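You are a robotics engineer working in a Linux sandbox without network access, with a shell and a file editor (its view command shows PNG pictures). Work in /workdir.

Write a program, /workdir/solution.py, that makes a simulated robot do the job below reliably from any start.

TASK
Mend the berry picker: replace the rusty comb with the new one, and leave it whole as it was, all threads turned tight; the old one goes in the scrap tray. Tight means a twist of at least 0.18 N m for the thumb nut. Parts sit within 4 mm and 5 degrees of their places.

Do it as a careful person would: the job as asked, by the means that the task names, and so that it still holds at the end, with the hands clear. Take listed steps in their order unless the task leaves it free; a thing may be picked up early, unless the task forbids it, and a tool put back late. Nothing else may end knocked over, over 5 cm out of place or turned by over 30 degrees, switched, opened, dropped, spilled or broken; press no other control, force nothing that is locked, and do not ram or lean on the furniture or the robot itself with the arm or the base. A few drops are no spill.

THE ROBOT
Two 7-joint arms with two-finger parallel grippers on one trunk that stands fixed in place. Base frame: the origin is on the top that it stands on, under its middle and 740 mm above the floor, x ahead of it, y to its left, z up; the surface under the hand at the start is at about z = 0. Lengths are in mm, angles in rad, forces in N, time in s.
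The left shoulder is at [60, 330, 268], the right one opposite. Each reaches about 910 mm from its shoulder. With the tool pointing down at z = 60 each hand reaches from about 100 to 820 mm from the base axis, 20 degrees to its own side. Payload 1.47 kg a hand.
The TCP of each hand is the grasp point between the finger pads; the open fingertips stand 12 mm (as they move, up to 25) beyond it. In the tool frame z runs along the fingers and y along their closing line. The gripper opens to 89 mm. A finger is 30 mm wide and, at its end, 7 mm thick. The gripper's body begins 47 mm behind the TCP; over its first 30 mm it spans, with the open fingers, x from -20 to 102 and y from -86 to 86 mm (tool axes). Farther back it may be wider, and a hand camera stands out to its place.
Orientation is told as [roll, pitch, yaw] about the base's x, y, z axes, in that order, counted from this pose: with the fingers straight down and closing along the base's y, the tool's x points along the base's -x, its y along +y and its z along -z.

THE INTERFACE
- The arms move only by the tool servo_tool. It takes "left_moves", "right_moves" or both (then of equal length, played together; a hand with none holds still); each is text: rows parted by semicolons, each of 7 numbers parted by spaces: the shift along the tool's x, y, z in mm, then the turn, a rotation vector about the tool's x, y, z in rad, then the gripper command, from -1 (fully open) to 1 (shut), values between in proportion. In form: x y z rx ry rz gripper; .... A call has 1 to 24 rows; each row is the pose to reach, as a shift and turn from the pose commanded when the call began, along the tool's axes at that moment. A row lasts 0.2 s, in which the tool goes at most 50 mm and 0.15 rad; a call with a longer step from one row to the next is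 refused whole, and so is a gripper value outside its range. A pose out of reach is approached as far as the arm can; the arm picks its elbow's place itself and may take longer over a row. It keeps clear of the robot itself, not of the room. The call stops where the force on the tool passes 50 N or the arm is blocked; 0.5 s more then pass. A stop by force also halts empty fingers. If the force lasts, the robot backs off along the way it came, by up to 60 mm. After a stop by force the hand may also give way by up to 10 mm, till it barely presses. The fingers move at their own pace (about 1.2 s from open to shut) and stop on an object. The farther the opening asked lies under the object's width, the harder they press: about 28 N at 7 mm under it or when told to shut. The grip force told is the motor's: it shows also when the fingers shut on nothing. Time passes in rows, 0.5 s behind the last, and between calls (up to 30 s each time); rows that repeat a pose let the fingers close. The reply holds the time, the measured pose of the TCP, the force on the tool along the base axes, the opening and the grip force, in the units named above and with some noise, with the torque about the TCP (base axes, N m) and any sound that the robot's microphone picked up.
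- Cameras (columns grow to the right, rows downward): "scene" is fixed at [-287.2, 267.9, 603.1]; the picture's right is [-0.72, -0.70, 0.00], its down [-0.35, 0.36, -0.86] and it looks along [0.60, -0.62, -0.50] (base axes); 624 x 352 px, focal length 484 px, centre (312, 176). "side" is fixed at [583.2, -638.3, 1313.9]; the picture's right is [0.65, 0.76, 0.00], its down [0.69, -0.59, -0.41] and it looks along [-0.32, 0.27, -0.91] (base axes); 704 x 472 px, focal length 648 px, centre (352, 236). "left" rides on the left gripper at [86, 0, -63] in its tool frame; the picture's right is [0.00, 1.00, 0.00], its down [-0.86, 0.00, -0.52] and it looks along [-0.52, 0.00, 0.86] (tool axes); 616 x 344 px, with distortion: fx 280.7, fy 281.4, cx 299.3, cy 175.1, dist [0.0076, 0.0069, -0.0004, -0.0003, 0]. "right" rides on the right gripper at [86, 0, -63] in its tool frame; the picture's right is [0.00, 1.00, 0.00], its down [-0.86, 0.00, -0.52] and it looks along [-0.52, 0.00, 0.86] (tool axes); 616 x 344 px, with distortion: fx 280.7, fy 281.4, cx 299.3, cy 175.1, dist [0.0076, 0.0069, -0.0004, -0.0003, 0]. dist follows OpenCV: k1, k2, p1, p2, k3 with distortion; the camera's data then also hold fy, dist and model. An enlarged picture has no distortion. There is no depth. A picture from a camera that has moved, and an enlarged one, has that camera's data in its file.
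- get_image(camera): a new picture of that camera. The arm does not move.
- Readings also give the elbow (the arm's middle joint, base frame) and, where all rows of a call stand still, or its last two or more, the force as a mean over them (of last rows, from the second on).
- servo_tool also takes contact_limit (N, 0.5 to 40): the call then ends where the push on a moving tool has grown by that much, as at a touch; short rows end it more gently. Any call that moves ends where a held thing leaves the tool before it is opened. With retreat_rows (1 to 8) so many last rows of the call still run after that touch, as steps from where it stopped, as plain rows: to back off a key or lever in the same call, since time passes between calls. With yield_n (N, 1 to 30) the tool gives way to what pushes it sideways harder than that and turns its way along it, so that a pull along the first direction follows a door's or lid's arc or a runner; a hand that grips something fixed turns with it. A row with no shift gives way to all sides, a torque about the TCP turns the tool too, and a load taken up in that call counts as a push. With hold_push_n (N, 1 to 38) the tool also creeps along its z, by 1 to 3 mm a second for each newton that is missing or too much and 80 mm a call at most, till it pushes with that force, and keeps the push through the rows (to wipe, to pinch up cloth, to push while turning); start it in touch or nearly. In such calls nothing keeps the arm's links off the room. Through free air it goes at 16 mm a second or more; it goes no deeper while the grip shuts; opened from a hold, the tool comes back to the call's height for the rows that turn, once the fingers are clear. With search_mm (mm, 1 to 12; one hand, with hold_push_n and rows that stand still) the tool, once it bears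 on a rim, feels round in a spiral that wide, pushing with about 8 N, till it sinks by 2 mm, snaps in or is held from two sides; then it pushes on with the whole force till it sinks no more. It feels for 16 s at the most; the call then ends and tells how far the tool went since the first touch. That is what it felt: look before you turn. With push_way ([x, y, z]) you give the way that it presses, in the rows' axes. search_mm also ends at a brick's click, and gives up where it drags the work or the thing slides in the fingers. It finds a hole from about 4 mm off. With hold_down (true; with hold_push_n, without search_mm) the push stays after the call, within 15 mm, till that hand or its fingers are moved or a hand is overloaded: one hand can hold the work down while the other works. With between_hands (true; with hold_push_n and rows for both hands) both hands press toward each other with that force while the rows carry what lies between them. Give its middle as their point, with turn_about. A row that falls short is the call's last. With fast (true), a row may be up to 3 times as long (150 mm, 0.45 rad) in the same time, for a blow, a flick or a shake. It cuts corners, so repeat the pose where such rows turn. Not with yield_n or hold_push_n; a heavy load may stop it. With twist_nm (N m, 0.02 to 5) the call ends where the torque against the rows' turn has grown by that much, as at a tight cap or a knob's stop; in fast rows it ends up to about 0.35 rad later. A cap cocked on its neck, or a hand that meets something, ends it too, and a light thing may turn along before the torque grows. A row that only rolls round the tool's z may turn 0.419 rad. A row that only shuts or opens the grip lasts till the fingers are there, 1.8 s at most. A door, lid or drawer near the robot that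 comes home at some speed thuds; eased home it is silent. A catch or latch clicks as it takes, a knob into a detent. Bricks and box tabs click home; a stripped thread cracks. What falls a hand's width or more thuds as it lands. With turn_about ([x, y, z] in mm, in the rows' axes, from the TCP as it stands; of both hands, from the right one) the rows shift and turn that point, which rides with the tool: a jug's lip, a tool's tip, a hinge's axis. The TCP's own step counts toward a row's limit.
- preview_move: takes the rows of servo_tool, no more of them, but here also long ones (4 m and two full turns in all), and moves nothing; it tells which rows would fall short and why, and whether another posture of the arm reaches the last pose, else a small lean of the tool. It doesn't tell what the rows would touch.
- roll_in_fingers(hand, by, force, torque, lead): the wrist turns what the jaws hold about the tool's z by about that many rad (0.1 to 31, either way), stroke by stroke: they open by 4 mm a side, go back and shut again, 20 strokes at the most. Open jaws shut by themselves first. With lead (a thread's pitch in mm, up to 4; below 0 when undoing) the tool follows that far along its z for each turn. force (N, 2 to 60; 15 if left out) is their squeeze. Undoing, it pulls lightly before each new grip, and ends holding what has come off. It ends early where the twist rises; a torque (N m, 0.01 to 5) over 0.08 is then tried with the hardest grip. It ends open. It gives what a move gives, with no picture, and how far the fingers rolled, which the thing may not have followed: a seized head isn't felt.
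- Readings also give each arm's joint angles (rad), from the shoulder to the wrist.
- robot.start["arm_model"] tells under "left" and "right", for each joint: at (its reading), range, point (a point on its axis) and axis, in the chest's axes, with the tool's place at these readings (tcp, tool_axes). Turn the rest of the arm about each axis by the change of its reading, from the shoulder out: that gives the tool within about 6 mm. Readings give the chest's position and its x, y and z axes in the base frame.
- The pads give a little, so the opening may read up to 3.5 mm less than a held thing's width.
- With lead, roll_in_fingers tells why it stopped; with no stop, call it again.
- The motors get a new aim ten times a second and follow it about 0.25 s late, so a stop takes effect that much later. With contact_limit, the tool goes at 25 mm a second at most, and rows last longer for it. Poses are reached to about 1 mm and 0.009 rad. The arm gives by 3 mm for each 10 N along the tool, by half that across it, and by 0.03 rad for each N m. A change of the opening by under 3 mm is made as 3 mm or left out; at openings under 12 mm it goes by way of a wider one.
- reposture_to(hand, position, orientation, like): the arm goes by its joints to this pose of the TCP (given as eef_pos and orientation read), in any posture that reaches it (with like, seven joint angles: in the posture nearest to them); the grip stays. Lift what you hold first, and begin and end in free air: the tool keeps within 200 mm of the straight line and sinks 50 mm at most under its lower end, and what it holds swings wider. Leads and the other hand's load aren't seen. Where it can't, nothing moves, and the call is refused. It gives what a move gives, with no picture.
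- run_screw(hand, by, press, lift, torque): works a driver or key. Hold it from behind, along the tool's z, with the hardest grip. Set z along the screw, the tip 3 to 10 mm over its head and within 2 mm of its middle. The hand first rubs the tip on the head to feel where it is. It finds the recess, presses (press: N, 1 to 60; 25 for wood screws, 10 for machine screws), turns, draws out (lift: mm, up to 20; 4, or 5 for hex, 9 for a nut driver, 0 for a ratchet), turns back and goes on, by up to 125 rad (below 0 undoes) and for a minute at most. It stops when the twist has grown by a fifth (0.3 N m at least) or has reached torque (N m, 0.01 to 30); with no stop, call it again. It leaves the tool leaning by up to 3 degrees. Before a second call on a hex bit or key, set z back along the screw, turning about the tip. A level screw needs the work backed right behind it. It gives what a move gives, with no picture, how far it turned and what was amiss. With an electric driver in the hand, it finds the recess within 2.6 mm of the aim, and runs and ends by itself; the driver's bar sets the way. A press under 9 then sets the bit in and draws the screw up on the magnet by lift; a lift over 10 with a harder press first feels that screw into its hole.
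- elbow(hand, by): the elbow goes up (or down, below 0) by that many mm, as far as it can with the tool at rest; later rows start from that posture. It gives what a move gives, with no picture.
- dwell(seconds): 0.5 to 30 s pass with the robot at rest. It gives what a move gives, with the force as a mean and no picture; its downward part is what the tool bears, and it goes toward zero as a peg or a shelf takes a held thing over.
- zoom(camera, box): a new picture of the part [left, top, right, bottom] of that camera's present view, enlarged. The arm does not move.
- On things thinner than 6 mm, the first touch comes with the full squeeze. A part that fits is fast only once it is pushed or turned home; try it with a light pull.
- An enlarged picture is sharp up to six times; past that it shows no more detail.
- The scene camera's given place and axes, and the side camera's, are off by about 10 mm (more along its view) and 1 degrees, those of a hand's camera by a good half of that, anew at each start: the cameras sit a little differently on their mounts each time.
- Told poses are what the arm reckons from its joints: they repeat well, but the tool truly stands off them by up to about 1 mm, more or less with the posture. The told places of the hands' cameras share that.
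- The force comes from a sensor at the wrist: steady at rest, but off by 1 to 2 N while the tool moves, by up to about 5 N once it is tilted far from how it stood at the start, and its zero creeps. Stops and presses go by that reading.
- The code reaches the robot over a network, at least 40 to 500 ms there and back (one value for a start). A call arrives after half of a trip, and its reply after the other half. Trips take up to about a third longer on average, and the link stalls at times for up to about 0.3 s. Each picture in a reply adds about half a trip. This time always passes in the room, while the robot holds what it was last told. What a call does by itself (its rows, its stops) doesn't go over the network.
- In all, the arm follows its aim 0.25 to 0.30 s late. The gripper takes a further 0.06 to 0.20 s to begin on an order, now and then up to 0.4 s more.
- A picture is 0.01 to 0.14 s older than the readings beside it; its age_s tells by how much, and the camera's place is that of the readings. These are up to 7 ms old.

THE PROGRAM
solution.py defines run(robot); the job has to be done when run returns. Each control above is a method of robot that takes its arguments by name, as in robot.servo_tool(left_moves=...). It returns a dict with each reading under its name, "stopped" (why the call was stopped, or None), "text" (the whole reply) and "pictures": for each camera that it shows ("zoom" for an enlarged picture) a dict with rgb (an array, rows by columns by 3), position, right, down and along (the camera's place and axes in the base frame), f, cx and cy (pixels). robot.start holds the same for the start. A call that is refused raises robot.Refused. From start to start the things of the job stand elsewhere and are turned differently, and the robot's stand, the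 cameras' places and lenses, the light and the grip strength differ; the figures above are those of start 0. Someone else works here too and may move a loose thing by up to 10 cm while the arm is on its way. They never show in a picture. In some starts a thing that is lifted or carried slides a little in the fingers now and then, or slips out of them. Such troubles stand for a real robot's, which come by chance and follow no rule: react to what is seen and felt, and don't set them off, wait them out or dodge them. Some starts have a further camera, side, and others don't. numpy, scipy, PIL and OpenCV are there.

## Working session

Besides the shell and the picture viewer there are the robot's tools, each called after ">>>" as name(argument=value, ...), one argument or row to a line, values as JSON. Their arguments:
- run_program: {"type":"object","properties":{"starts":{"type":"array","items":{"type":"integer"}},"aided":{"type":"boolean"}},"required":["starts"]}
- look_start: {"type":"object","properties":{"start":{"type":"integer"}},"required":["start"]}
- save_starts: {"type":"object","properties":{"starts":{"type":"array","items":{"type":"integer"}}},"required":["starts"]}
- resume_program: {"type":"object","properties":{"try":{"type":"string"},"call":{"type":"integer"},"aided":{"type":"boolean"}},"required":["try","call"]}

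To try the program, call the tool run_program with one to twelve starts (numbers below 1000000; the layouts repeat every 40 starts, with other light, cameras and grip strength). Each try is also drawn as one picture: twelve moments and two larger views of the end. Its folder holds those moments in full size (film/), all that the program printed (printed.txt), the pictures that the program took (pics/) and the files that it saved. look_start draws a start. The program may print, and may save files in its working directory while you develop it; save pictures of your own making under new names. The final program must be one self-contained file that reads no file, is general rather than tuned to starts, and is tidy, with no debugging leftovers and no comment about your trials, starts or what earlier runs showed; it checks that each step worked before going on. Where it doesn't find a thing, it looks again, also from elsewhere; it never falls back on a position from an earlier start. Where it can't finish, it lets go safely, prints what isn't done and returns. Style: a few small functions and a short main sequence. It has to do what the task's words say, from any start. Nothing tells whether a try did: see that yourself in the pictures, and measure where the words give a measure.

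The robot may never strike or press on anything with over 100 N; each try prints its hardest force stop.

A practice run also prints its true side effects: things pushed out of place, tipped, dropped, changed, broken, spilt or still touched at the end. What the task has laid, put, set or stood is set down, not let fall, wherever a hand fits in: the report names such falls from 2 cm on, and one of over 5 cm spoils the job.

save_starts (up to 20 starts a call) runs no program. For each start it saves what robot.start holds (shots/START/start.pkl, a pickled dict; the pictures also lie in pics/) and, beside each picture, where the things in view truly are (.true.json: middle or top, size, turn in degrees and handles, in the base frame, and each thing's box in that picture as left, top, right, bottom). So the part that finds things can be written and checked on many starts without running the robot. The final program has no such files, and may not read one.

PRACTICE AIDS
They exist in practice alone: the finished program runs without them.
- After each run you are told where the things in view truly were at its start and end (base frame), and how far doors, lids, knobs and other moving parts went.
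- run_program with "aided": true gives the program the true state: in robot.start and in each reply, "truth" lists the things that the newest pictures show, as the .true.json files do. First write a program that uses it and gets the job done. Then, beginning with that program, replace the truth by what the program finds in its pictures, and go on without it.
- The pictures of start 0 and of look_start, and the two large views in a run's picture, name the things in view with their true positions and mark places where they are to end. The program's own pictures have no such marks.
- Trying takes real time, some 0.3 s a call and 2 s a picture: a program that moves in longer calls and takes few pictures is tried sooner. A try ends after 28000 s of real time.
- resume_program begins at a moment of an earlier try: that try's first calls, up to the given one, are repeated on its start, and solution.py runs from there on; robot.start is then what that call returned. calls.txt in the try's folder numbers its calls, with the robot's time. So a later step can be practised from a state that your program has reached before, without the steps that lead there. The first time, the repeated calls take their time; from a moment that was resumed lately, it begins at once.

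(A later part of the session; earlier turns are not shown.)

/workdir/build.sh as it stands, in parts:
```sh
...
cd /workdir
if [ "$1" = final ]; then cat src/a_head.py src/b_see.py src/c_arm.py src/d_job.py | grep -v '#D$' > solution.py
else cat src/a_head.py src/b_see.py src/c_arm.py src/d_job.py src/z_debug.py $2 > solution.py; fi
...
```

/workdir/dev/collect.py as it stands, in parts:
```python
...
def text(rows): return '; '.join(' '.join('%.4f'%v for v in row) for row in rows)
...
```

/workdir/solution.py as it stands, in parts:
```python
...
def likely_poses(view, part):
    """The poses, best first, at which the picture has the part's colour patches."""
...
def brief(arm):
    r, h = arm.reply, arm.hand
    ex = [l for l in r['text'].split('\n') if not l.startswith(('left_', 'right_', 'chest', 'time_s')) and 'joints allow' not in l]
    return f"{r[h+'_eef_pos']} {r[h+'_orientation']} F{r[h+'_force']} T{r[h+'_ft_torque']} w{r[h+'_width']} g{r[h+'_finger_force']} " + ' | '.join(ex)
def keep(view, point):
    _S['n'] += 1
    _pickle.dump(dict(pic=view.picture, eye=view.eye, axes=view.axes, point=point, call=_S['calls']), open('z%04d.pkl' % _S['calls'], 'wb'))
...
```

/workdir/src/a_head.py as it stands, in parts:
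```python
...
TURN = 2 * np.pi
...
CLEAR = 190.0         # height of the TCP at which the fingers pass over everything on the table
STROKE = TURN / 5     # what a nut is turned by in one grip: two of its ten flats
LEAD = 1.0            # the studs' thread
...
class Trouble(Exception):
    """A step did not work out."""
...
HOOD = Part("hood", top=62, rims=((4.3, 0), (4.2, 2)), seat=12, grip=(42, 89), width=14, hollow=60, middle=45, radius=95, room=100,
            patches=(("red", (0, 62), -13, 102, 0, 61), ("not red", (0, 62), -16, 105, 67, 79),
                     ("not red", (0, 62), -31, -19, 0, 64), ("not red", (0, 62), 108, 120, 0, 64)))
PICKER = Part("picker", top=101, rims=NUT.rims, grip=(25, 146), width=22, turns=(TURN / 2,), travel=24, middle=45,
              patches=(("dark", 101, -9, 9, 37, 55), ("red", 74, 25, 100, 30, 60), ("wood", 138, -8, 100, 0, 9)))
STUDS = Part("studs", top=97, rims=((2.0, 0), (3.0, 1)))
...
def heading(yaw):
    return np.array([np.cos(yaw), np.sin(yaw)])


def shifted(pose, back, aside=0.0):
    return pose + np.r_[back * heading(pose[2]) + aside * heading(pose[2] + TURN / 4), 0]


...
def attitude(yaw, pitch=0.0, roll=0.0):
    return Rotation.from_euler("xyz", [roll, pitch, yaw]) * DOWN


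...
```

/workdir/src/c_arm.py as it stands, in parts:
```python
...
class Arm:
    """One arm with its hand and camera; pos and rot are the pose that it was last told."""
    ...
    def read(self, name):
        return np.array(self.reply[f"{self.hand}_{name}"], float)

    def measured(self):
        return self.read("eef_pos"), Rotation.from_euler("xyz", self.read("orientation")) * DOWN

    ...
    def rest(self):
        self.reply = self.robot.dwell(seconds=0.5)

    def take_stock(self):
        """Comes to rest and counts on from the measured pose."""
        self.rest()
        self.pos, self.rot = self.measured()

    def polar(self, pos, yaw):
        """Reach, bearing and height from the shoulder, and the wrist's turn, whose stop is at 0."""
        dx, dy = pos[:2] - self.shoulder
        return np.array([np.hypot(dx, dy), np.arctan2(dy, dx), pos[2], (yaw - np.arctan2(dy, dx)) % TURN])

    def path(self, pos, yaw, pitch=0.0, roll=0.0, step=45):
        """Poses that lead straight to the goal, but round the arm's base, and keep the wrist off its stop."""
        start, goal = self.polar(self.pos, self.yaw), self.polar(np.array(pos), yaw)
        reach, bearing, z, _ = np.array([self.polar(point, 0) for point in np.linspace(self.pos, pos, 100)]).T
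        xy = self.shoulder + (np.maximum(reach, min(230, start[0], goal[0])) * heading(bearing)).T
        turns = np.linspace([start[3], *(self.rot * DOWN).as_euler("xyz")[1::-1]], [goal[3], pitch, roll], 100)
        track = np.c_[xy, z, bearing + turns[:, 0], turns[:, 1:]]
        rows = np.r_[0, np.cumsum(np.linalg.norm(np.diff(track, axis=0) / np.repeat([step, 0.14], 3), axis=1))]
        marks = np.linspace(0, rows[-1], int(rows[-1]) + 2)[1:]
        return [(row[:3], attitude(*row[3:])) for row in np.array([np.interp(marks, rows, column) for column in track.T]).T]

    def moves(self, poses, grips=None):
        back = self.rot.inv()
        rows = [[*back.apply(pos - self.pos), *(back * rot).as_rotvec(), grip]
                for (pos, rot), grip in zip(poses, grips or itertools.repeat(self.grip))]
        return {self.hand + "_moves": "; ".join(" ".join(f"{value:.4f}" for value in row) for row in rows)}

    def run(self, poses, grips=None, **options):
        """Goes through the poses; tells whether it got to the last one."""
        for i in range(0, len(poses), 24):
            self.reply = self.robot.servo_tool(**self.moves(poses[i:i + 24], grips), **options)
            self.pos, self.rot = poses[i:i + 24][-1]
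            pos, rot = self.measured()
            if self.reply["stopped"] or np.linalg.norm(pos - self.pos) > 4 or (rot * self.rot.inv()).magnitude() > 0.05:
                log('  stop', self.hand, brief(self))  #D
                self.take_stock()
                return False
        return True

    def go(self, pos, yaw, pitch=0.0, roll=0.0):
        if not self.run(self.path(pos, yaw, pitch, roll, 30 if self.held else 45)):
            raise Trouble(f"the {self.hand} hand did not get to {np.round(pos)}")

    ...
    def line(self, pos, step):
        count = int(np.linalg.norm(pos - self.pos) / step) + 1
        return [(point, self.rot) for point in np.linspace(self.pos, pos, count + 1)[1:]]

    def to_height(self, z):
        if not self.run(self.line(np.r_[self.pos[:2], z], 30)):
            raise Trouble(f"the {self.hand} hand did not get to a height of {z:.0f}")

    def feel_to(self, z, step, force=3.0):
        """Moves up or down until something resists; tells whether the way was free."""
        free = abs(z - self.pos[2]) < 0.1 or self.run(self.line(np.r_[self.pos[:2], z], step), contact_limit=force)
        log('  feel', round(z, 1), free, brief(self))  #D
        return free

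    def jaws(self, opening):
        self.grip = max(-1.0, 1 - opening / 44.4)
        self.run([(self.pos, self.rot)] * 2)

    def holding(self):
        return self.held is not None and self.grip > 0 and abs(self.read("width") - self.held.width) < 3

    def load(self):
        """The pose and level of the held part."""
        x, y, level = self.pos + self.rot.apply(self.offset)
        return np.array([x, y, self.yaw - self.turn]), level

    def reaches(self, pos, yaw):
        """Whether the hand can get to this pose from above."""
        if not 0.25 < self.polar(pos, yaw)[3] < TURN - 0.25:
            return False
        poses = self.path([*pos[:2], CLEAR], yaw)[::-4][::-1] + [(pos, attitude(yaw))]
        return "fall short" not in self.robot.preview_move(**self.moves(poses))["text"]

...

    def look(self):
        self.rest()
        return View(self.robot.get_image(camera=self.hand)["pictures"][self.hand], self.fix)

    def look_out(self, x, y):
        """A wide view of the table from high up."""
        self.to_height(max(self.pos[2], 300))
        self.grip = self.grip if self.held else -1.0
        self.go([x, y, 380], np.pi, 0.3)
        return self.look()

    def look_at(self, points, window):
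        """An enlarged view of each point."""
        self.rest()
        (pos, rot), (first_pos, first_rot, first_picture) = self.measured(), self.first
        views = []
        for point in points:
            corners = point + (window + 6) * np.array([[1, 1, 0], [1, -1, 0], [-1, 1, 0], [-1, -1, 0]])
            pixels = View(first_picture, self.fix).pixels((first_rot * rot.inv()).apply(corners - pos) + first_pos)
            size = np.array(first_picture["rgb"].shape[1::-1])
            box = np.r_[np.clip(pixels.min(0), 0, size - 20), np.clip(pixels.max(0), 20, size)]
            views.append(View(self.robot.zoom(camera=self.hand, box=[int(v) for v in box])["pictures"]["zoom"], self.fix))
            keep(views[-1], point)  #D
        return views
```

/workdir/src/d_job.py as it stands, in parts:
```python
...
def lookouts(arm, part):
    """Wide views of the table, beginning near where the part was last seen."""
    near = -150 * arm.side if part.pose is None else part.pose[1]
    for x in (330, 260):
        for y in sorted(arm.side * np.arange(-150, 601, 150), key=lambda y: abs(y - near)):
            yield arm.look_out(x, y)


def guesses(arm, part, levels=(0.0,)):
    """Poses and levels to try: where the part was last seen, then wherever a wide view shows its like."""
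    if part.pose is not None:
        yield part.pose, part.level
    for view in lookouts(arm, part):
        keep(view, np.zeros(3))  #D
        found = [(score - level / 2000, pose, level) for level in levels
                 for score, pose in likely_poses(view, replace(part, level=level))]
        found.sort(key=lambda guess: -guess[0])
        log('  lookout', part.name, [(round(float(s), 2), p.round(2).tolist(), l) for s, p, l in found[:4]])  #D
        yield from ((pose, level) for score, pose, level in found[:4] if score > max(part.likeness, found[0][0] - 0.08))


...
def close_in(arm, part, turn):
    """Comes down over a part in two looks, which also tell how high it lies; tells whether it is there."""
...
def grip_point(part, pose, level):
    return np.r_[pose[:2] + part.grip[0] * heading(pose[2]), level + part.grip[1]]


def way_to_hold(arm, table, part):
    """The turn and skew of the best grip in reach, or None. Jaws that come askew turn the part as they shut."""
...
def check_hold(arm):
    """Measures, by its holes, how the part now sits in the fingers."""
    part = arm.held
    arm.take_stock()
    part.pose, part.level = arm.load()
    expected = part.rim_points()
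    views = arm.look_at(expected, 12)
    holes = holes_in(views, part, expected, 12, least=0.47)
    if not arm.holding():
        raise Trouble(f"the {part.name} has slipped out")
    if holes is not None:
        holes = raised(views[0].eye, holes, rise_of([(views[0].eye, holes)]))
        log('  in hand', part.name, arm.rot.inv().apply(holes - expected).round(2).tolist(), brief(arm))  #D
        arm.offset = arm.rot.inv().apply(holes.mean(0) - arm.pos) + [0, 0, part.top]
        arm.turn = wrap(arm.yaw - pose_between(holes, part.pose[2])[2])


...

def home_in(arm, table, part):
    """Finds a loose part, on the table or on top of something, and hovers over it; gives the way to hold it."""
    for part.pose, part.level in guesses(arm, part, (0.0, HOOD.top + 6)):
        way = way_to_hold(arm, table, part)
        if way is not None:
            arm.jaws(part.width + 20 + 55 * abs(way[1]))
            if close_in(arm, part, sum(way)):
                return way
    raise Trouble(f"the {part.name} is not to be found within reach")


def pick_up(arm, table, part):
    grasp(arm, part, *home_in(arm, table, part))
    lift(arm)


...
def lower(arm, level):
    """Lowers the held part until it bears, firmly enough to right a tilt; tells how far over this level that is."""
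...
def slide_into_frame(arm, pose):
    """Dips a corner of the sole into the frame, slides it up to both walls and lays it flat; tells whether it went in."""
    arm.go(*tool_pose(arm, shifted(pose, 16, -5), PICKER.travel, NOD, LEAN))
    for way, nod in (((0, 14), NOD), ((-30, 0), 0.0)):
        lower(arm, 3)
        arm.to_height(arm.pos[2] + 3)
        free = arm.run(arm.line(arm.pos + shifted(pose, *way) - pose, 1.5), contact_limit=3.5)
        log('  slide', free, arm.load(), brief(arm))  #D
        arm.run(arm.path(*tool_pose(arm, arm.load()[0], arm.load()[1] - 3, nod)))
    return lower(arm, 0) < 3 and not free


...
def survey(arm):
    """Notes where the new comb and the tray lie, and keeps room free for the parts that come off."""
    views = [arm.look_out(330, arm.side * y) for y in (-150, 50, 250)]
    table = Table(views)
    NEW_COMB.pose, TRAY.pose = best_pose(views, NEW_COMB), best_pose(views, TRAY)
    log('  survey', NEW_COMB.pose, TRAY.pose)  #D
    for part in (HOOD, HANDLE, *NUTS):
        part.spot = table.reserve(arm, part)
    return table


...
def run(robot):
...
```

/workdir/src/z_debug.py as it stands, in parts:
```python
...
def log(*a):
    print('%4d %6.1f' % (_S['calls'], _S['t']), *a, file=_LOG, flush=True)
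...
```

View /workdir/runs/029_start50/film.png

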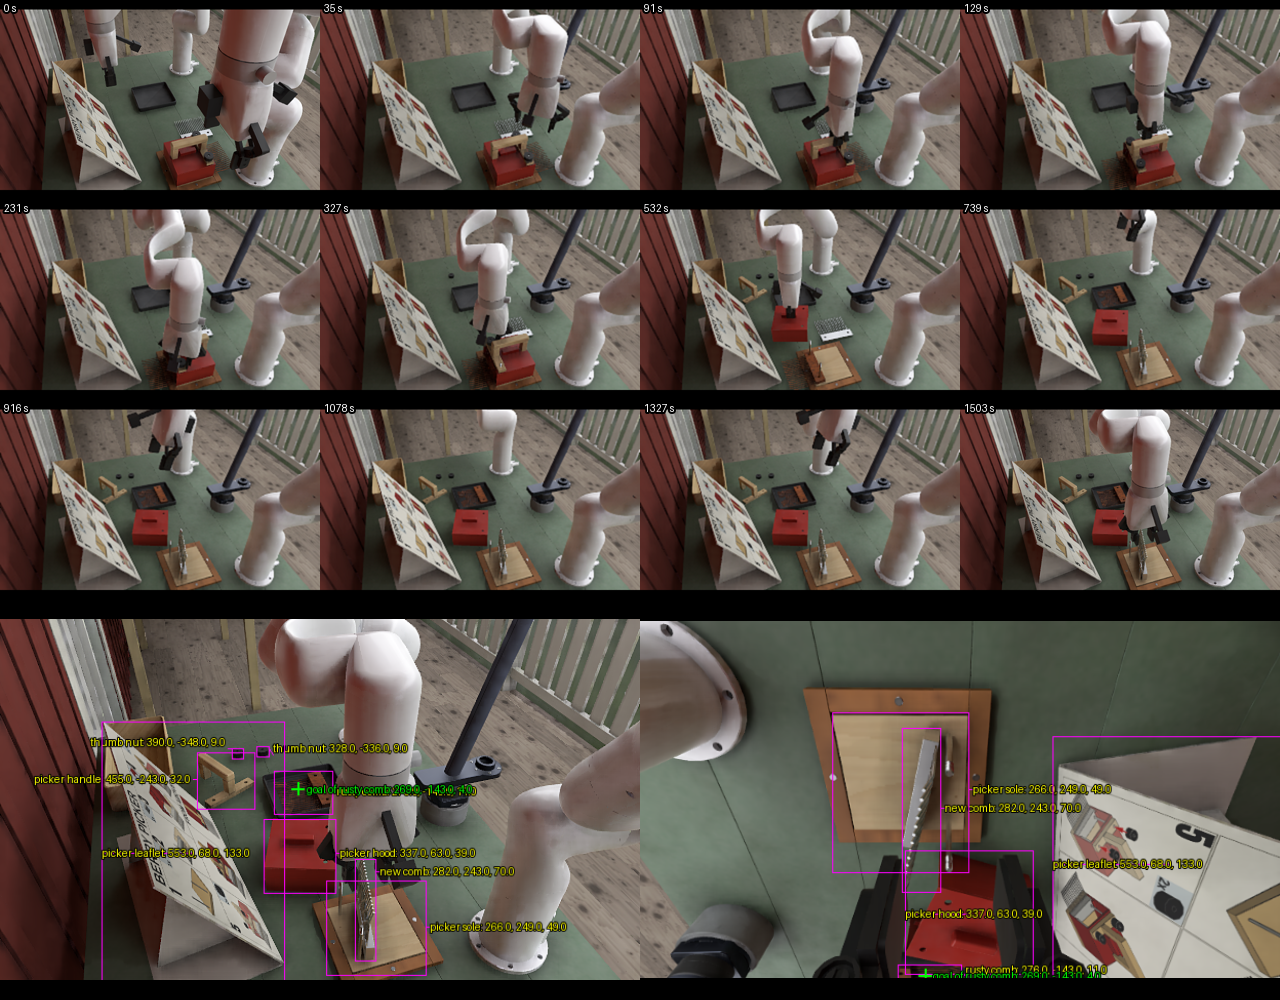

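```bash
cd /workdir; cat > sh.sh <<'E'
#!/bin/bash
# sh.sh run from to [width]
awk -v a=$2 -v b=$3 '$1>=a && $1<=b' /workdir/runs/$1/log.txt | grep -v -E ' spin | exact |TRUE (scrap|berry)' | sed -E 's/stopped in row/STOP/; s/the force on the tool changed by as much as was asked; the commanded pose now lies.*//; s/, / /g; s/ +/ /g; s/np.float64//; s/array//; s/ T\[[^]]*\]//; s/(right|left) hand out of reach approached as far as the arm can://' | cut -c1-${4:-200}
E
chmod +x sh.sh; echo == 45; ./sh.sh 029_start45 266 273 330;  ./sh.sh 029_start45 376 381 330; echo == 74; ./sh.sh 029_start74 316 326 330; echo == 75; ./sh.sh 029_start75 246 253; ./sh.sh 029_start75 374 381;  ./sh.sh 029_start75 534 545; ./sh.sh 029_start75 654 662 300
```

```text
== 45
 269 553.1 holes studs 0.51 [[0.5 0.26] [0.53 0.28]] [[0.25 0.0] [0.25 -0.5]] 92.5
 271 555.9 stop right [308.6 250.2 186.1] [0.005 -0.006 -1.56] F[0.2 0.4 0.4] w46.9 g0.0 
 272 557.0 TROUBLE the right hand did not get to [310. 250. 190.] [308.3 250.1 186.1] [0.005 -0.004 -1.56] F[0.4 0.3 0.3] w46.9 g0.1 
 376 708.0 holes studs 0.57 [[0.54 0.41] [0.6 0.41]] [[-0.38 0.38] [-0.38 0.0]] 92.37
 377 708.0 way hood 0.0 0
 379 714.2 stop right [342.0 -366.9 196.9] [-0.005 0.007 -1.435] F[0.3 0.4 0.5] w34.3 g0.0 
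 380 715.3 TROUBLE the right hand did not get to [ 339. -366. 199.] [342.2 -366.4 196.8] [-0.005 0.005 -1.435] F[0.4 0.3 0.4] w34.3 g0.2 
== 74
 317 605.5 holes new comb 0.47 [[0.48 0.44] [0.4 0.35]] None None
 318 606.5 TRUE new comb (130.0 -102.0 115.0) -89.0 11
 319 607.2 TRUE new comb (130.0 -103.0 110.0) -89.0 7
 319 607.2 stop left [171.8 -102.7 135.5] [0.002 0.0 1.583] F[-1.6 -0.1 7.1] w32.0 g27.6 
 320 608.3 TRUE new comb (130.0 -103.0 109.0) -89.0 6
 320 608.3 TROUBLE the left hand did not get to [ 172. -101. 131.] [171.9 -102.7 135.2] [0.002 0.002 1.581] F[-1.5 -0.1 6.4] w32.0 g28.2 
 321 609.3 TRUE new comb (174.0 -103.0 108.0) -84.0 4
 322 610.1 TRUE new comb (175.0 -99.0 108.0) -90.0 4
 323 611.2 TRUE new comb (130.0 -99.0 122.0) -90.0 5
 323 611.2 stop left [172.1 -99.4 147.1] [0.0 0.006 1.574] F[0.3 0.4 -1.0] w32.0 g28.3 
 324 612.2 TROUBLE the left hand did not get to [ 172. -101. 151.] [172.4 -99.3 146.9] [0.002 0.006 1.576] F[0.1 0.5 -1.7] w32.0 g27.4 
 325 613.2 TRUE new comb (176.0 -104.0 122.0) -84.0 4
 326 614.0 TRUE new comb (175.0 -100.0 122.0) -90.0 4
== 75
 246 569.6 TRUE picker hood (266.0 250.0 78.0) 91.0 0
 246 569.6 TRUE rusty comb (352.0 250.0 17.0) 91.0 5
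 246 569.6 feel 128.0 True [268.0 249.7 127.4] [0.002 -0.004 -3.135] F[-0.6 -0.1 -2.3] w14.1 g27.6 
 247 571.8 TRUE picker hood (266.0 250.0 157.0) 91.0 0
 248 573.1 TRUE picker hood (266.0 250.0 158.0) 91.0 0
 251 574.4 holes hood 0.51 [[0.51 0.33] [0.51 0.25]] [[0.25 1.0] [0.38 -0.25]] 93.25
 251 574.4 in hand hood [[0.9 -0.26 -1.25] [1.01 -0.34 -1.26]] [268.0 250.3 207.3] [0.003 -0.004 -3.133] F[-0.7 -0.3 -1.9] w14.1 g27.8 
 252 581.8 TRUE picker hood (444.0 -275.0 160.0) -157.0 0
 252 581.8 TRUE picker leaflet (525.0 106.0 133.0) -98.0 0
 253 583.0 TRUE picker hood (444.0 -275.0 161.0) -157.0 0
 374 786.4 grasp hood [442.1 -272.1 88.6] [-0.005 0.003 -1.163] F[-0.7 -0.6 -0.6] w14.1 g27.6 
 375 789.0 TRUE picker hood (443.0 -276.0 158.0) -157.0 0
 376 790.3 TRUE picker hood (444.0 -276.0 158.0) -157.0 0
 379 791.6 holes hood 0.62 [[0.57 0.3] [0.66 0.23]] [[0.25 -1.25] [0.75 -1.0]] 92.56
 379 791.6 in hand hood [[-0.98 0.03 -0.5] [-0.95 0.06 -0.5]] [441.8 -272.4 207.4] [-0.002 0.003 -1.163] F[-0.3 -0.1 -2.1] w14.1 g27.5 
 380 798.2 TRUE picker hood (265.0 251.0 159.0) 91.0 0
 380 798.2 TRUE picker leaflet (527.0 164.0 133.0) -102.0 0
 381 799.5 TRUE picker hood (264.0 250.0 159.0) 91.0 0
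 534 1146.7 holes thumb nut 0.82 [[0.82 0.18]] [[0.25 -0.5]] 0.0
 534 1146.7 rise thumb nut 0.0 0.5
 537 1150.6 TRUE thumb nut (455.0 -409.0 9.0) -107.0 0
 538 1151.9 TRUE thumb nut (471.0 -391.0 9.0) -107.0 0
 543 1159.8 feel 28.0 True [416.2 -452.6 27.9] [0.0 0.0 -2.262] F[-0.7 -0.1 -0.6] w43.3 g0.0 
 544 1161.8 grasp thumb nut [416.2 -452.7 28.1] [0.0 0.002 -2.262] F[-0.6 -0.1 -0.5] w0.0 g21.8 
 544 1161.8 TROUBLE the jaws did not shut squarely on the thumb nut [416.2 -452.7 28.1] [0.0 0.002 -2.262] F[-0.6 -0.1 -0.5] w0.0 g21.8 
 658 1454.0 feel 146.0 True [284.6 250.0 145.6] [0.002 0.005 0.007] F[-0.4 -0.2 -1.2] w37.4 g0.1 
 659 1455.8 grasp picker [284.7 250.1 145.4] [0.003 0.005 0.007] F[0.0 0.4 -1.3] w21.8 g27.1 
 660 1456.9 TRUE new comb (350.0 252.0 20.0) 91.0 0
 660 1456.9 TRUE picker hood (265.0 250.0 52.0) 90.0 0
 660 1456.9 TRUE picker handle (262.0 250.0 107.0) 90.0 0
 660 1456.9 TRUE thumb nut (309.0 203.0 93.0) 7.0 0
 660 1456.9 TRUE thumb nut (309.0 295.0 93.0) -95.0 0
 660 1456.9 TRUE picker sole (264.0 249.0 50.0) 90.0 0
 660 1456.9 stop right [284.4 249.6 145.9] [0.004 0.004 0.005] F[-0.4 0.9 -7.7] w21.8 g27.5 
 661 1458.2 TRUE new comb (351.0 252.0 21.0) 91.0 0
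 661 1458.2 TRUE picker hood (265.0 250.0 53.0) 90.0 0
 661 1458.2 TRUE picker handle (263.0 250.0 108.0) 90.0 0
 661 1458.2 TRUE thumb nut (310.0 204.0 94.0) 7.0 0
 661 1458.2 TRUE thumb nut (309.0 296.0 94.0) -94.0 0
 661 1458.2 TRUE picker sole (264.0 249.0 51.0) 90.0 0
 661 1458.2 TROUBLE the right hand did not get to a height of 150 [284.6 250.0 147.4] [0.004 0.005 0.007] F[-0.7 0.2 -7.3] w21.8 g27.3 
 662 1460.4 stop right [285.1 250.6 145.3] [0.002 0.005 0.007] F[-2.2 -2.6 2.8] w21.8 g28.0 
```

```bash
cd /workdir; echo == 43; ./sh.sh 029_start43 292 308 ;  ./sh.sh 029_start43 652 682 150 | grep -v -E 'TRUE (new|thumb|picker h)| stop '; echo == 44; ./sh.sh 029_start44 152 163; echo == 54; ./sh.sh 029_start54 336 345 300
```

```text
== 43
 292 691.0 TRUE rusty comb (339.0 -257.0 358.0) 180.0 18
 294 692.5 lookout tray [(0.58 [249.0 -624.0 2.88])]
 296 702.9 TRUE rusty comb (339.0 43.0 357.0) 180.0 18
 297 704.3 TRUE rusty comb (339.0 43.0 356.0) 180.0 18
 298 704.3 lookout tray [(0.84 [183.0 -198.0 3.01])]
 300 715.8 TRUE rusty comb (339.0 -407.0 359.0) 180.0 18
 301 717.2 TRUE rusty comb (339.0 -406.0 358.0) 180.0 18
 302 717.2 lookout tray [(0.6 [162.0 -186.0 3.01])]
 304 730.4 TRUE rusty comb (339.0 193.0 356.0) 180.0 18
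 305 731.8 TRUE rusty comb (339.0 193.0 355.0) 180.0 18
 306 731.8 lookout tray [(0.96 [180.0 -195.0 4.58])]
 306 731.8 TROUBLE the rusty comb is not in the tray [330.0 150.7 380.1] [0.007 0.3 -3.136] F[-0.1 -0.7 -1.2] w32.3 g27.5 
 652 1503.8 TRUE picker sole (252.0 249.0 62.0) 91.0 5
 653 1505.1 TRUE picker sole (252.0 249.0 77.0) 91.0 5
 654 1510.6 TRUE picker sole (278.0 248.0 77.0) -89.0 5
 655 1512.3 TRUE picker sole (278.0 248.0 65.0) -90.0 6
 655 1512.3 feel 158.0 True [247.4 252.1 159.9] [0.059 0.094 -3.126] F[0.4 -0.8 -5.7] w22.0 g28.0 
 656 1515.1 TRUE picker sole (278.0 247.0 60.0) -90.0 6
 657 1516.5 feel 142.0 False [247.4 252.2 155.6] [0.063 0.091 -3.126] F[0.3 -0.8 -4.9] w22.0 g28.1 
 658 1517.6 TRUE picker sole (278.0 247.0 62.0) -90.0 6
 659 1520.6 TRUE picker sole (277.0 255.0 62.0) -90.0 6
 660 1522.0 TRUE picker sole (278.0 255.0 63.0) -90.0 6
 660 1522.0 slide False (([237.42 250.97 -6.26]) (11.998893042176036)) [247.9 260.8 158.2] [0.066 0.089 -3.124] F[-0.4 -2.6 -4.8] w22.0 g27.7 
 661 1523.1 TRUE picker sole (277.0 252.0 60.0) -89.0 4
 662 1525.7 TRUE picker sole (277.0 251.0 56.0) -89.0 4
 663 1527.2 feel 142.0 False [247.2 250.9 151.6] [-0.004 0.089 -3.126] F[0.4 -2.0 -5.0] w22.0 g28.0 
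 664 1528.5 TRUE picker sole (277.0 251.0 58.0) -89.0 4
 665 1532.6 TRUE picker sole (260.0 251.0 59.0) -89.0 5
 666 1534.0 slide False (([220.03 251.29 -6.27]) (8.283036329417314)) [229.2 250.5 154.9] [-0.007 0.099 -3.126] F[1.9 -1.8 -5.7] w22.0 g28.1 
 667 1535.2 TRUE picker sole (265.0 251.0 51.0) -90.0 1
 668 1537.3 TRUE picker sole (265.0 251.0 50.0) -90.0 1
 669 1538.8 feel 139.0 False [243.3 251.7 148.3] [0.007 -0.003 -3.127] F[1.5 -1.9 -5.2] w22.0 g28.0 
 670 1540.5 TRUE picker sole (264.0 251.0 49.0) -90.0 0
 672 1541.8 way picker 3.14 0
 674 1545.2 feel 256.0 True [244.9 250.3 255.9] [-0.005 -0.007 -3.12] F[0.2 -0.7 -0.7] w42.0 g0.0 
 677 1546.6 holes picker 0.67 [[0.68 0.27] [0.66 0.22]] [[-0.12 -0.62] [1.5 -0.25]] 92.36
 678 1549.2 feel 196.0 True [245.6 250.7 195.1] [-0.002 -0.008 -3.138] F[0.1 -0.6 0.4] w42.0 g0.1 
 681 1550.6 holes picker 0.68 [[0.71 0.21] [0.65 0.25]] [[-0.88 0.12] [-1.0 0.75]] 92.62
 681 1550.6 rise picker 0.0 1.5
 681 1550.6 turned False [219.03 250.25 -0. ] [221.2 247.92 0.02] 0.0
 681 1550.6 TROUBLE the picker does not sit in its frame [245.8 250.7 195.7] [-0.002 -0.008 -3.14] F[0.5 -0.8 0.4] w42.0 g0.1 
== 44
 152 345.3 TRUE thumb nut (436.0 -415.0 77.0) 4.0 0
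 153 349.3 TRUE thumb nut (435.0 -415.0 17.0) 4.0 0
 153 349.3 feel 38.0 True [435.8 -414.4 37.8] [0.002 0.002 -0.581] F[-0.4 0.0 -0.3] w28.8 g27.7 
 154 352.6 TRUE thumb nut (436.0 -415.0 9.0) 4.0 0
 154 352.6 stop right [436.9 -414.5 28.9] [0.002 0.002 -0.581] F[-0.3 -0.2 0.4] w28.8 g27.9 STOP 12 (right hand): 
 155 354.0 feel 22.0 False [436.9 -414.6 28.9] [0.002 0.002 -0.581] F[-0.2 -0.1 0.0] w28.8 g28.6 
 157 357.8 == 3 remove
 160 364.8 stop right [307.5 204.8 219.2] [0.0 -0.003 -1.559] F[-0.4 -0.1 -0.1] w37.7 g0.1 
 161 366.2 feel 222 False [307.6 204.8 219.5] [0.0 -0.003 -1.559] F[-0.4 0.0 -0.2] w37.7 g0.0 
 162 367.4 TROUBLE the nut is not on its stud [307.6 204.8 219.5] [0.0 -0.003 -1.559] F[-0.4 0.0 -0.2] w37.7 g0.0 
== 54
 338 651.8 holes new comb 0.79 [[0.79 0.22] [0.79 0.26]] [[3.5 1.75] [6.5 2.5]] 92.1
 340 658.0 stop left [215.0 -328.9 83.6] [0.007 0.0 1.862] F[-0.1 -0.1 -0.4] w52.5 g0.0 
 341 659.2 feel 81.0 False [215.0 -328.9 83.6] [0.007 0.0 1.862] F[-0.1 -0.1 -0.5] w52.5 g0.0 
 343 662.3 stop left [213.6 -327.3 271.0] [0.002 0.005 1.864] F[0.1 -0.5 0.0] w52.5 g0.1  row 4 (row 4: the arm is stretched; short by 28.0 mm and 0.0 rad)
 344 663.4 TROUBLE the left hand did not get to a height of 300 [214.2 -327.0 271.2] [0.002 0.004 1.864] F[-0.3 -0.1 0.0] w52.5 g0.1 
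```

```bash
cd /workdir; ./sh.sh 029_start43 274 291 220 | grep -v ' stop '; ./sh.sh 029_start43 307 325 170 | grep -v ' stop '; grep -h ' spot ' runs/029_start*/log.txt | awk '{$1="";$2="";print}' | grep -E 'hood|handle' | tr -s ' ' | paste - - 
```

```text
 275 658.5 feel 43.0 True [312.0 249.1 43.2] [0.0 -0.002 1.567] F[-0.1 -0.5 0.9] w46.8 g0.2 
 276 660.5 TRUE rusty comb (353.0 248.0 17.0) 90.0 5
 276 660.5 grasp rusty comb [311.0 249.3 43.6] [0.002 -0.002 1.571] F[-2.2 0.4 0.5] w32.3 g27.7 
 277 665.8 TRUE rusty comb (353.0 248.0 104.0) 89.0 5
 277 665.8 feel 130.0 True [311.3 249.0 130.9] [0.0 -0.002 1.566] F[0.0 -0.9 -1.2] w32.3 g28.2 
 278 667.0 TRUE rusty comb (353.0 248.0 125.0) 89.0 5
 282 669.8 holes rusty comb 0.53 [[0.5 0.2] [0.57 0.26]] [[0.62 2.12] [0.38 0.12]] 94.0
 282 669.8 in hand rusty comb [[0.5 -0.69 -1.5] [0.6 -0.45 -1.5]] [311.6 249.3 151.5] [0.0 -0.002 1.566] F[0.1 -0.3 -1.2] w32.3 g27.5 
 287 674.9 TRUE rusty comb (353.0 248.0 273.0) 89.0 5
 288 679.5 TRUE rusty comb (339.0 -107.0 356.0) 180.0 18
 289 681.0 TRUE rusty comb (339.0 -107.0 357.0) 180.0 18
 290 681.0 lookout tray []
 311 745.6 TRUE rusty comb (180.0 -171.0 143.0) -21.0 5
 312 746.9 TRUE rusty comb (177.0 -199.0 124.0) -8.0 4
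 313 748.5 TRUE rusty comb (177.0 -198.0 125.0) -8.0 4
 316 749.9 holes rusty comb 0.57 [[0.48 0.21] [0.69 0.3]] [[-0.88 0.5] [0.12 0.75]] 91.04
 316 749.9 in hand rusty comb [[-0.37 0.42 0.75] [-0.39 0.8 0.74]] [185.1 -158.5 150.7] [-0.007 0.004 -0.126] F[-0.2 -0.5 -1.1] w32.3 g27.8 
 317 756.9 TRUE rusty comb (178.0 -199.0 30.0) -8.0 4
 318 758.5 TRUE rusty comb (179.0 -199.0 19.0) -8.0 4
 318 758.5 feel 44.2 True [185.8 -158.3 44.5] [-0.005 0.002 -0.129] F[-0.2 -0.6 -1.2] w32.3 g28.2 
 319 762.2 TRUE rusty comb (179.0 -200.0 11.0) -8.0 0
 320 763.6 TRUE rusty comb (179.0 -200.0 11.0) -8.0 1
 320 763.6 feel 28.2 False [185.8 -158.5 33.2] [-0.007 0.0 -0.127] F[0.2 -0.7 1.6] w32.1 g27.9 
 spot hood [192. 93.] 0.26 8.0	 spot handle [381. 90.] 0.68 6.0
 spot hood [ 387. -180.] -0.87 8.0	 spot handle [ 327. -360.] -1.41 7.0
 spot hood [ 393. -186.] -0.89 7.0	 spot handle [ 324. -363.] -1.42 6.0
 spot hood [ 339. -369.] -1.44 6.0	 spot handle [ 183. -102.] -0.22 -1.0
 spot hood [285. 60.] -0.26 8.0	 spot handle [ 444. -276.] -1.16 7.0
 spot hood [339. 63.] -0.35 7.0	 spot handle [ 456. -243.] -1.08 7.0
 spot hood [354. 63.] -0.37 8.0	 spot handle [ 450. -291.] -1.2 7.0
 spot hood [192. 93.] 0.26 8.0	 spot handle [381. 87.] 0.67 6.0
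 spot hood [192. 93.] 0.26 7.0	 spot handle [381. 66.] 0.63 8.0
 spot hood [288. 60.] -0.26 7.0	 spot handle [ 327. -357.] -1.4 6.0
 spot hood [192. 93.] 0.25 8.0	 spot handle [396. 12.] 0.56 7.0
 spot hood [ 444. -276.] -1.16 6.0	 spot handle [ 312. -417.] -1.63 7.0
```

```bash
cd /workdir; python3 - <<'E'
def sub(f,a,b):
    s=open(f).read(); assert s.count(a)==1,(f,a,s.count(a)); open(f,'w').write(s.replace(a,b))
sub('src/a_head.py','STROKE = TURN / 5 ','LANE = 270.0          # the x along which the hand crosses the table, short of what stands at its far side\nSTROKE = TURN / 5 ')
sub('src/c_arm.py','''        """Poses that lead straight to the goal, but round the arm's base, and keep the wrist off its stop."""
        start, goal = self.polar(self.pos, self.yaw), self.polar(np.array(pos), yaw)
        reach, bearing, z, _ = np.array([self.polar(point, 0) for point in np.linspace(self.pos, pos, 100)]).T
''','''        """Poses that lead to the goal by way of the lane and round the arm's base, and keep the wrist off its stop."""
        start, goal = self.polar(self.pos, self.yaw), self.polar(np.array(pos), yaw)
        points = np.linspace(self.pos, pos, 100)
        ramps = np.max([end[0] - 2 * np.maximum(abs(points[:, 1] - end[1]) - 20, 0) for end in points[[0, -1]]], 0)
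        points[:, 0] = np.minimum(points[:, 0], np.maximum(ramps, LANE))
        reach, bearing, z, _ = np.array([self.polar(point, 0) for point in points]).T
''')
sub('src/c_arm.py','np.linalg.norm(pos - self.pos) > 4 or','np.linalg.norm(pos - self.pos) > 7 or')
sub('src/c_arm.py','''        return "fall short" not in self.robot.preview_move(**self.moves(poses))["text"]''',
'''        text = self.robot.preview_move(**self.moves(poses))["text"]  #D
        if "fall short" in text: log('  preview', np.round(pos), round(yaw, 2), len(poses), text.replace('\\n', ' | ')[:400])  #D
        return "fall short" not in text  #D
        return "fall short" not in self.robot.preview_move(**self.moves(poses))["text"]''')
sub('src/c_arm.py','''    def look(self):
        self.rest()''','''    def look(self):
        self.take_stock()''')
sub('src/c_arm.py','''    def look_out(self, x, y):
        """A wide view of the table from high up."""
        self.to_height(max(self.pos[2], 300))
        self.grip = self.grip if self.held else -1.0
        self.go([x, y, 380], np.pi, 0.3)
        return self.look()''','''    def look_out(self, x, y, z=380):
        """A wide view of the table, with the camera over this point if it can get there."""
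        self.run(self.line(np.r_[self.pos[:2], max(self.pos[2], z - 80)], 30))
        self.grip = self.grip if self.held else -1.0
        self.run(self.path([x - 63, y, z], np.pi, 0.3))
        return self.look()''')
sub('src/c_arm.py','''        self.rest()
        (pos, rot), (first_pos, first_rot, first_picture) = self.measured(), self.first
        views = []''','''        self.take_stock()
        first_pos, first_rot, first_picture = self.first
        views = []''')
sub('src/c_arm.py','(first_rot * rot.inv()).apply(corners - pos) + first_pos','(first_rot * self.rot.inv()).apply(corners - self.pos) + first_pos')
sub('src/d_job.py','for x in (330, 260):','for x in (390, 320):')
sub('src/d_job.py','arm.look_out(330, arm.side * y)','arm.look_out(390, arm.side * y)')
sub('src/d_job.py','''def guesses(arm, part, levels=(0.0,)):
    """Poses and levels to try: where the part was last seen, then wherever a wide view shows its like."""
    if part.pose is not None:
        yield part.pose, part.level
    for view in lookouts(arm, part):
        keep(view, np.zeros(3))  #D
        found = [(score - level / 2000, pose, level) for level in levels
                 for score, pose in likely_poses(view, replace(part, level=level))]
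        found.sort(key=lambda guess: -guess[0])
        log('  lookout', part.name, [(round(float(s), 2), p.round(2).tolist(), l) for s, p, l in found[:4]])  #D
        yield from ((pose, level) for score, pose, level in found[:4] if score > max(part.likeness, found[0][0] - 0.08))
''','''def likenesses(view, part, levels):
    """The best few poses and levels at which a view shows something like the part."""
    keep(view, np.zeros(3))  #D
    found = [(score - level / 2000, pose, level) for level in levels
             for score, pose in likely_poses(view, replace(part, level=level))]
    found.sort(key=lambda guess: -guess[0])
    log('  lookout', part.name, [(round(float(s), 2), p.round(2).tolist(), l) for s, p, l in found[:4]])  #D
    return [(pose, level) for score, pose, level in found[:4] if score > max(part.likeness, found[0][0] - 0.08)]


def guesses(arm, part, levels=(0.0,)):
    """Poses and levels to try: where the part was last seen, then wherever a wide view shows its like."""
    if part.pose is not None:
        yield part.pose, part.level
    for view in lookouts(arm, part):
        yield from likenesses(view, part, levels)


def make_out(arm, part):
    """Finds a part near where it fell by its colours alone, from right above; tells whether it is there."""
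    for _ in range(2):
        found = likenesses(arm.look_out(*part.pose[:2], 280), part, (0.0, 25.0, 50.0, 75.0))
        near = [(pose, level) for pose, level in found if np.linalg.norm((pose - part.pose)[:2]) < 120]
        if not near:
            return False
        part.pose, part.level = near[0]
    return True
''')
sub('src/d_job.py','''    part = arm.held
    arm.take_stock()
    part.pose, part.level = arm.load()''','''    part = arm.held
    arm.take_stock()
    part.pose, part.level = arm.load()''')
s=open('src/d_job.py').read()
i=s.index('def home_in'); j=s.index('def pick_up')
s=s[:i]+'''def touch(arm, part, way):
    """Feels with shut fingers how high a part lies that rests on something."""
    arm.jaws(0)
    arm.go([*grip_point(part, part.pose, 0)[:2], CLEAR], part.pose[2] + sum(way))
    arm.feel_to(part.grip[1], 3, 2.5)
    part.level = max(arm.pos[2] - 13 - part.grip[1], 0)
    arm.to_height(arm.pos[2] + 25)
    return way


def home_in(arm, table, part):
    """Finds a loose part, on the table or on top of something, and hovers over it; gives the way to hold it."""
    last_seen = part.pose
    for part.pose, part.level in guesses(arm, part, (0.0, HOOD.top + 6)):
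        way = way_to_hold(arm, table, part)
        if way:
            arm.jaws(part.width + 20 + 55 * abs(way[1]))
            if close_in(arm, part, sum(way)):
                return touch(arm, part, way) if part.level > 6 else way
    part.pose = last_seen
    way = last_seen is not None and make_out(arm, part) and way_to_hold(arm, table, part)
    if not way:
        raise Trouble(f"the {part.name} is not to be found within reach")
    return touch(arm, part, way)


'''+s[j:]
open('src/d_job.py','w').write(s)
sub('src/d_job.py','''        free = arm.run(arm.line(arm.pos + shifted(pose, *way) - pose, 1.5), contact_limit=3.5)
        log('  slide', free, arm.load(), brief(arm))  #D''','''        arm.run(arm.line(arm.pos + shifted(pose, *way) - pose, 1.5), contact_limit=3.5)
        log('  slide', arm.load(), brief(arm))  #D''')
sub('src/d_job.py','''    return lower(arm, 0) < 3 and not free''','''    return lower(arm, 0) < 6 and (arm.load()[0] - pose)[:2] @ heading(pose[2]) < 5''')
E
cat > /tmp/x3.py <<'E'
_run0 = Arm.run
_P = 0.012
def _run1(self, poses, grips=None, **o):
    if '_rng' not in _S: _S['_rng'] = np.random.default_rng(int(abs(self.first[0]).sum() * 10) + 1)
    rng = _S['_rng']
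    if grips is None and self.holding() and self.held is not PICKER and not self.held.mounted and _S.get('dropped') != _S['step']:
        for k, (pos, rot) in enumerate(poses[:20]):
            p = pos + rot.apply(self.offset)
            near = np.linalg.norm(p[:2] - STUDS.pose[:2]) < 130
            if p[2] > 40 and rng.random() < _P * (1 if near and not o else 0.15):
                rows = (list(poses) + [poses[-1]] * 4)[:k + 4]
                _run0(self, rows, [1.0] * k + [1 - (self.held.width + 6) / 44.4] * 4)
                log('  DROP', self.held.name, p.round(), 'from studs', (p[:2] - STUDS.pose[:2]).round())
                _S['dropped'] = _S['step']
                _run0(self, [(self.pos, self.rot)] * 2); self.take_stock()
                return False
    return _run0(self, poses, grips, **o)
Arm.run = _run1
E
./build.sh dev /tmp/x3.py; python3 - <<'E'
import sys; sys.path.insert(0,'/workdir')
import os; os.chdir('/tmp')
import solution as S, numpy as np, pickle
class R: start=pickle.load(open('/workdir/shots/1/start.pkl','rb'))
a=S.Arm(R,'right'); a.pos=np.array([268,250,207.]); a.rot=S.attitude(-3.13)
print(np.array([p for p,r in a.path([444,-275,207],-1.16,step=30)]).round()[:,:2].tolist())
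a.pos=np.array([310,250,150.]); print(np.array([p for p,r in a.path([179,-188,150],-1.16,step=30)]).round()[:,:2].tolist())
print(np.array([p for p,r in a.path([400,255,150],-3.13,step=30)]).round()[:,:2].tolist())
E
```

```text
1129 solution.py
[[270.0, 230.0], [270.0, 211.0], [270.0, 191.0], [270.0, 171.0], [270.0, 151.0], [270.0, 131.0], [270.0, 111.0], [270.0, 91.0], [270.0, 70.0], [270.0, 50.0], [270.0, 29.0], [270.0, 8.0], [270.0, -14.0], [270.0, -35.0], [270.0, -57.0], [270.0, -80.0], [270.0, -103.0], [270.0, -126.0], [270.0, -151.0], [279.0, -172.0], [305.0, -186.0], [331.0, -199.0], [358.0, -212.0], [384.0, -225.0], [410.0, -238.0], [435.0, -252.0], [444.0, -275.0]]
[[304.0, 231.0], [286.0, 218.0], [270.0, 205.0], [270.0, 185.0], [270.0, 164.0], [270.0, 143.0], [270.0, 122.0], [266.0, 102.0], [260.0, 82.0], [254.0, 62.0], [248.0, 43.0], [242.0, 23.0], [236.0, 3.0], [230.0, -17.0], [224.0, -38.0], [218.0, -58.0], [212.0, -79.0], [205.0, -100.0], [199.0, -121.0], [193.0, -143.0], [186.0, -165.0], [179.0, -188.0]]
[[332.0, 251.0], [355.0, 253.0], [378.0, 254.0], [400.0, 255.0]]
```

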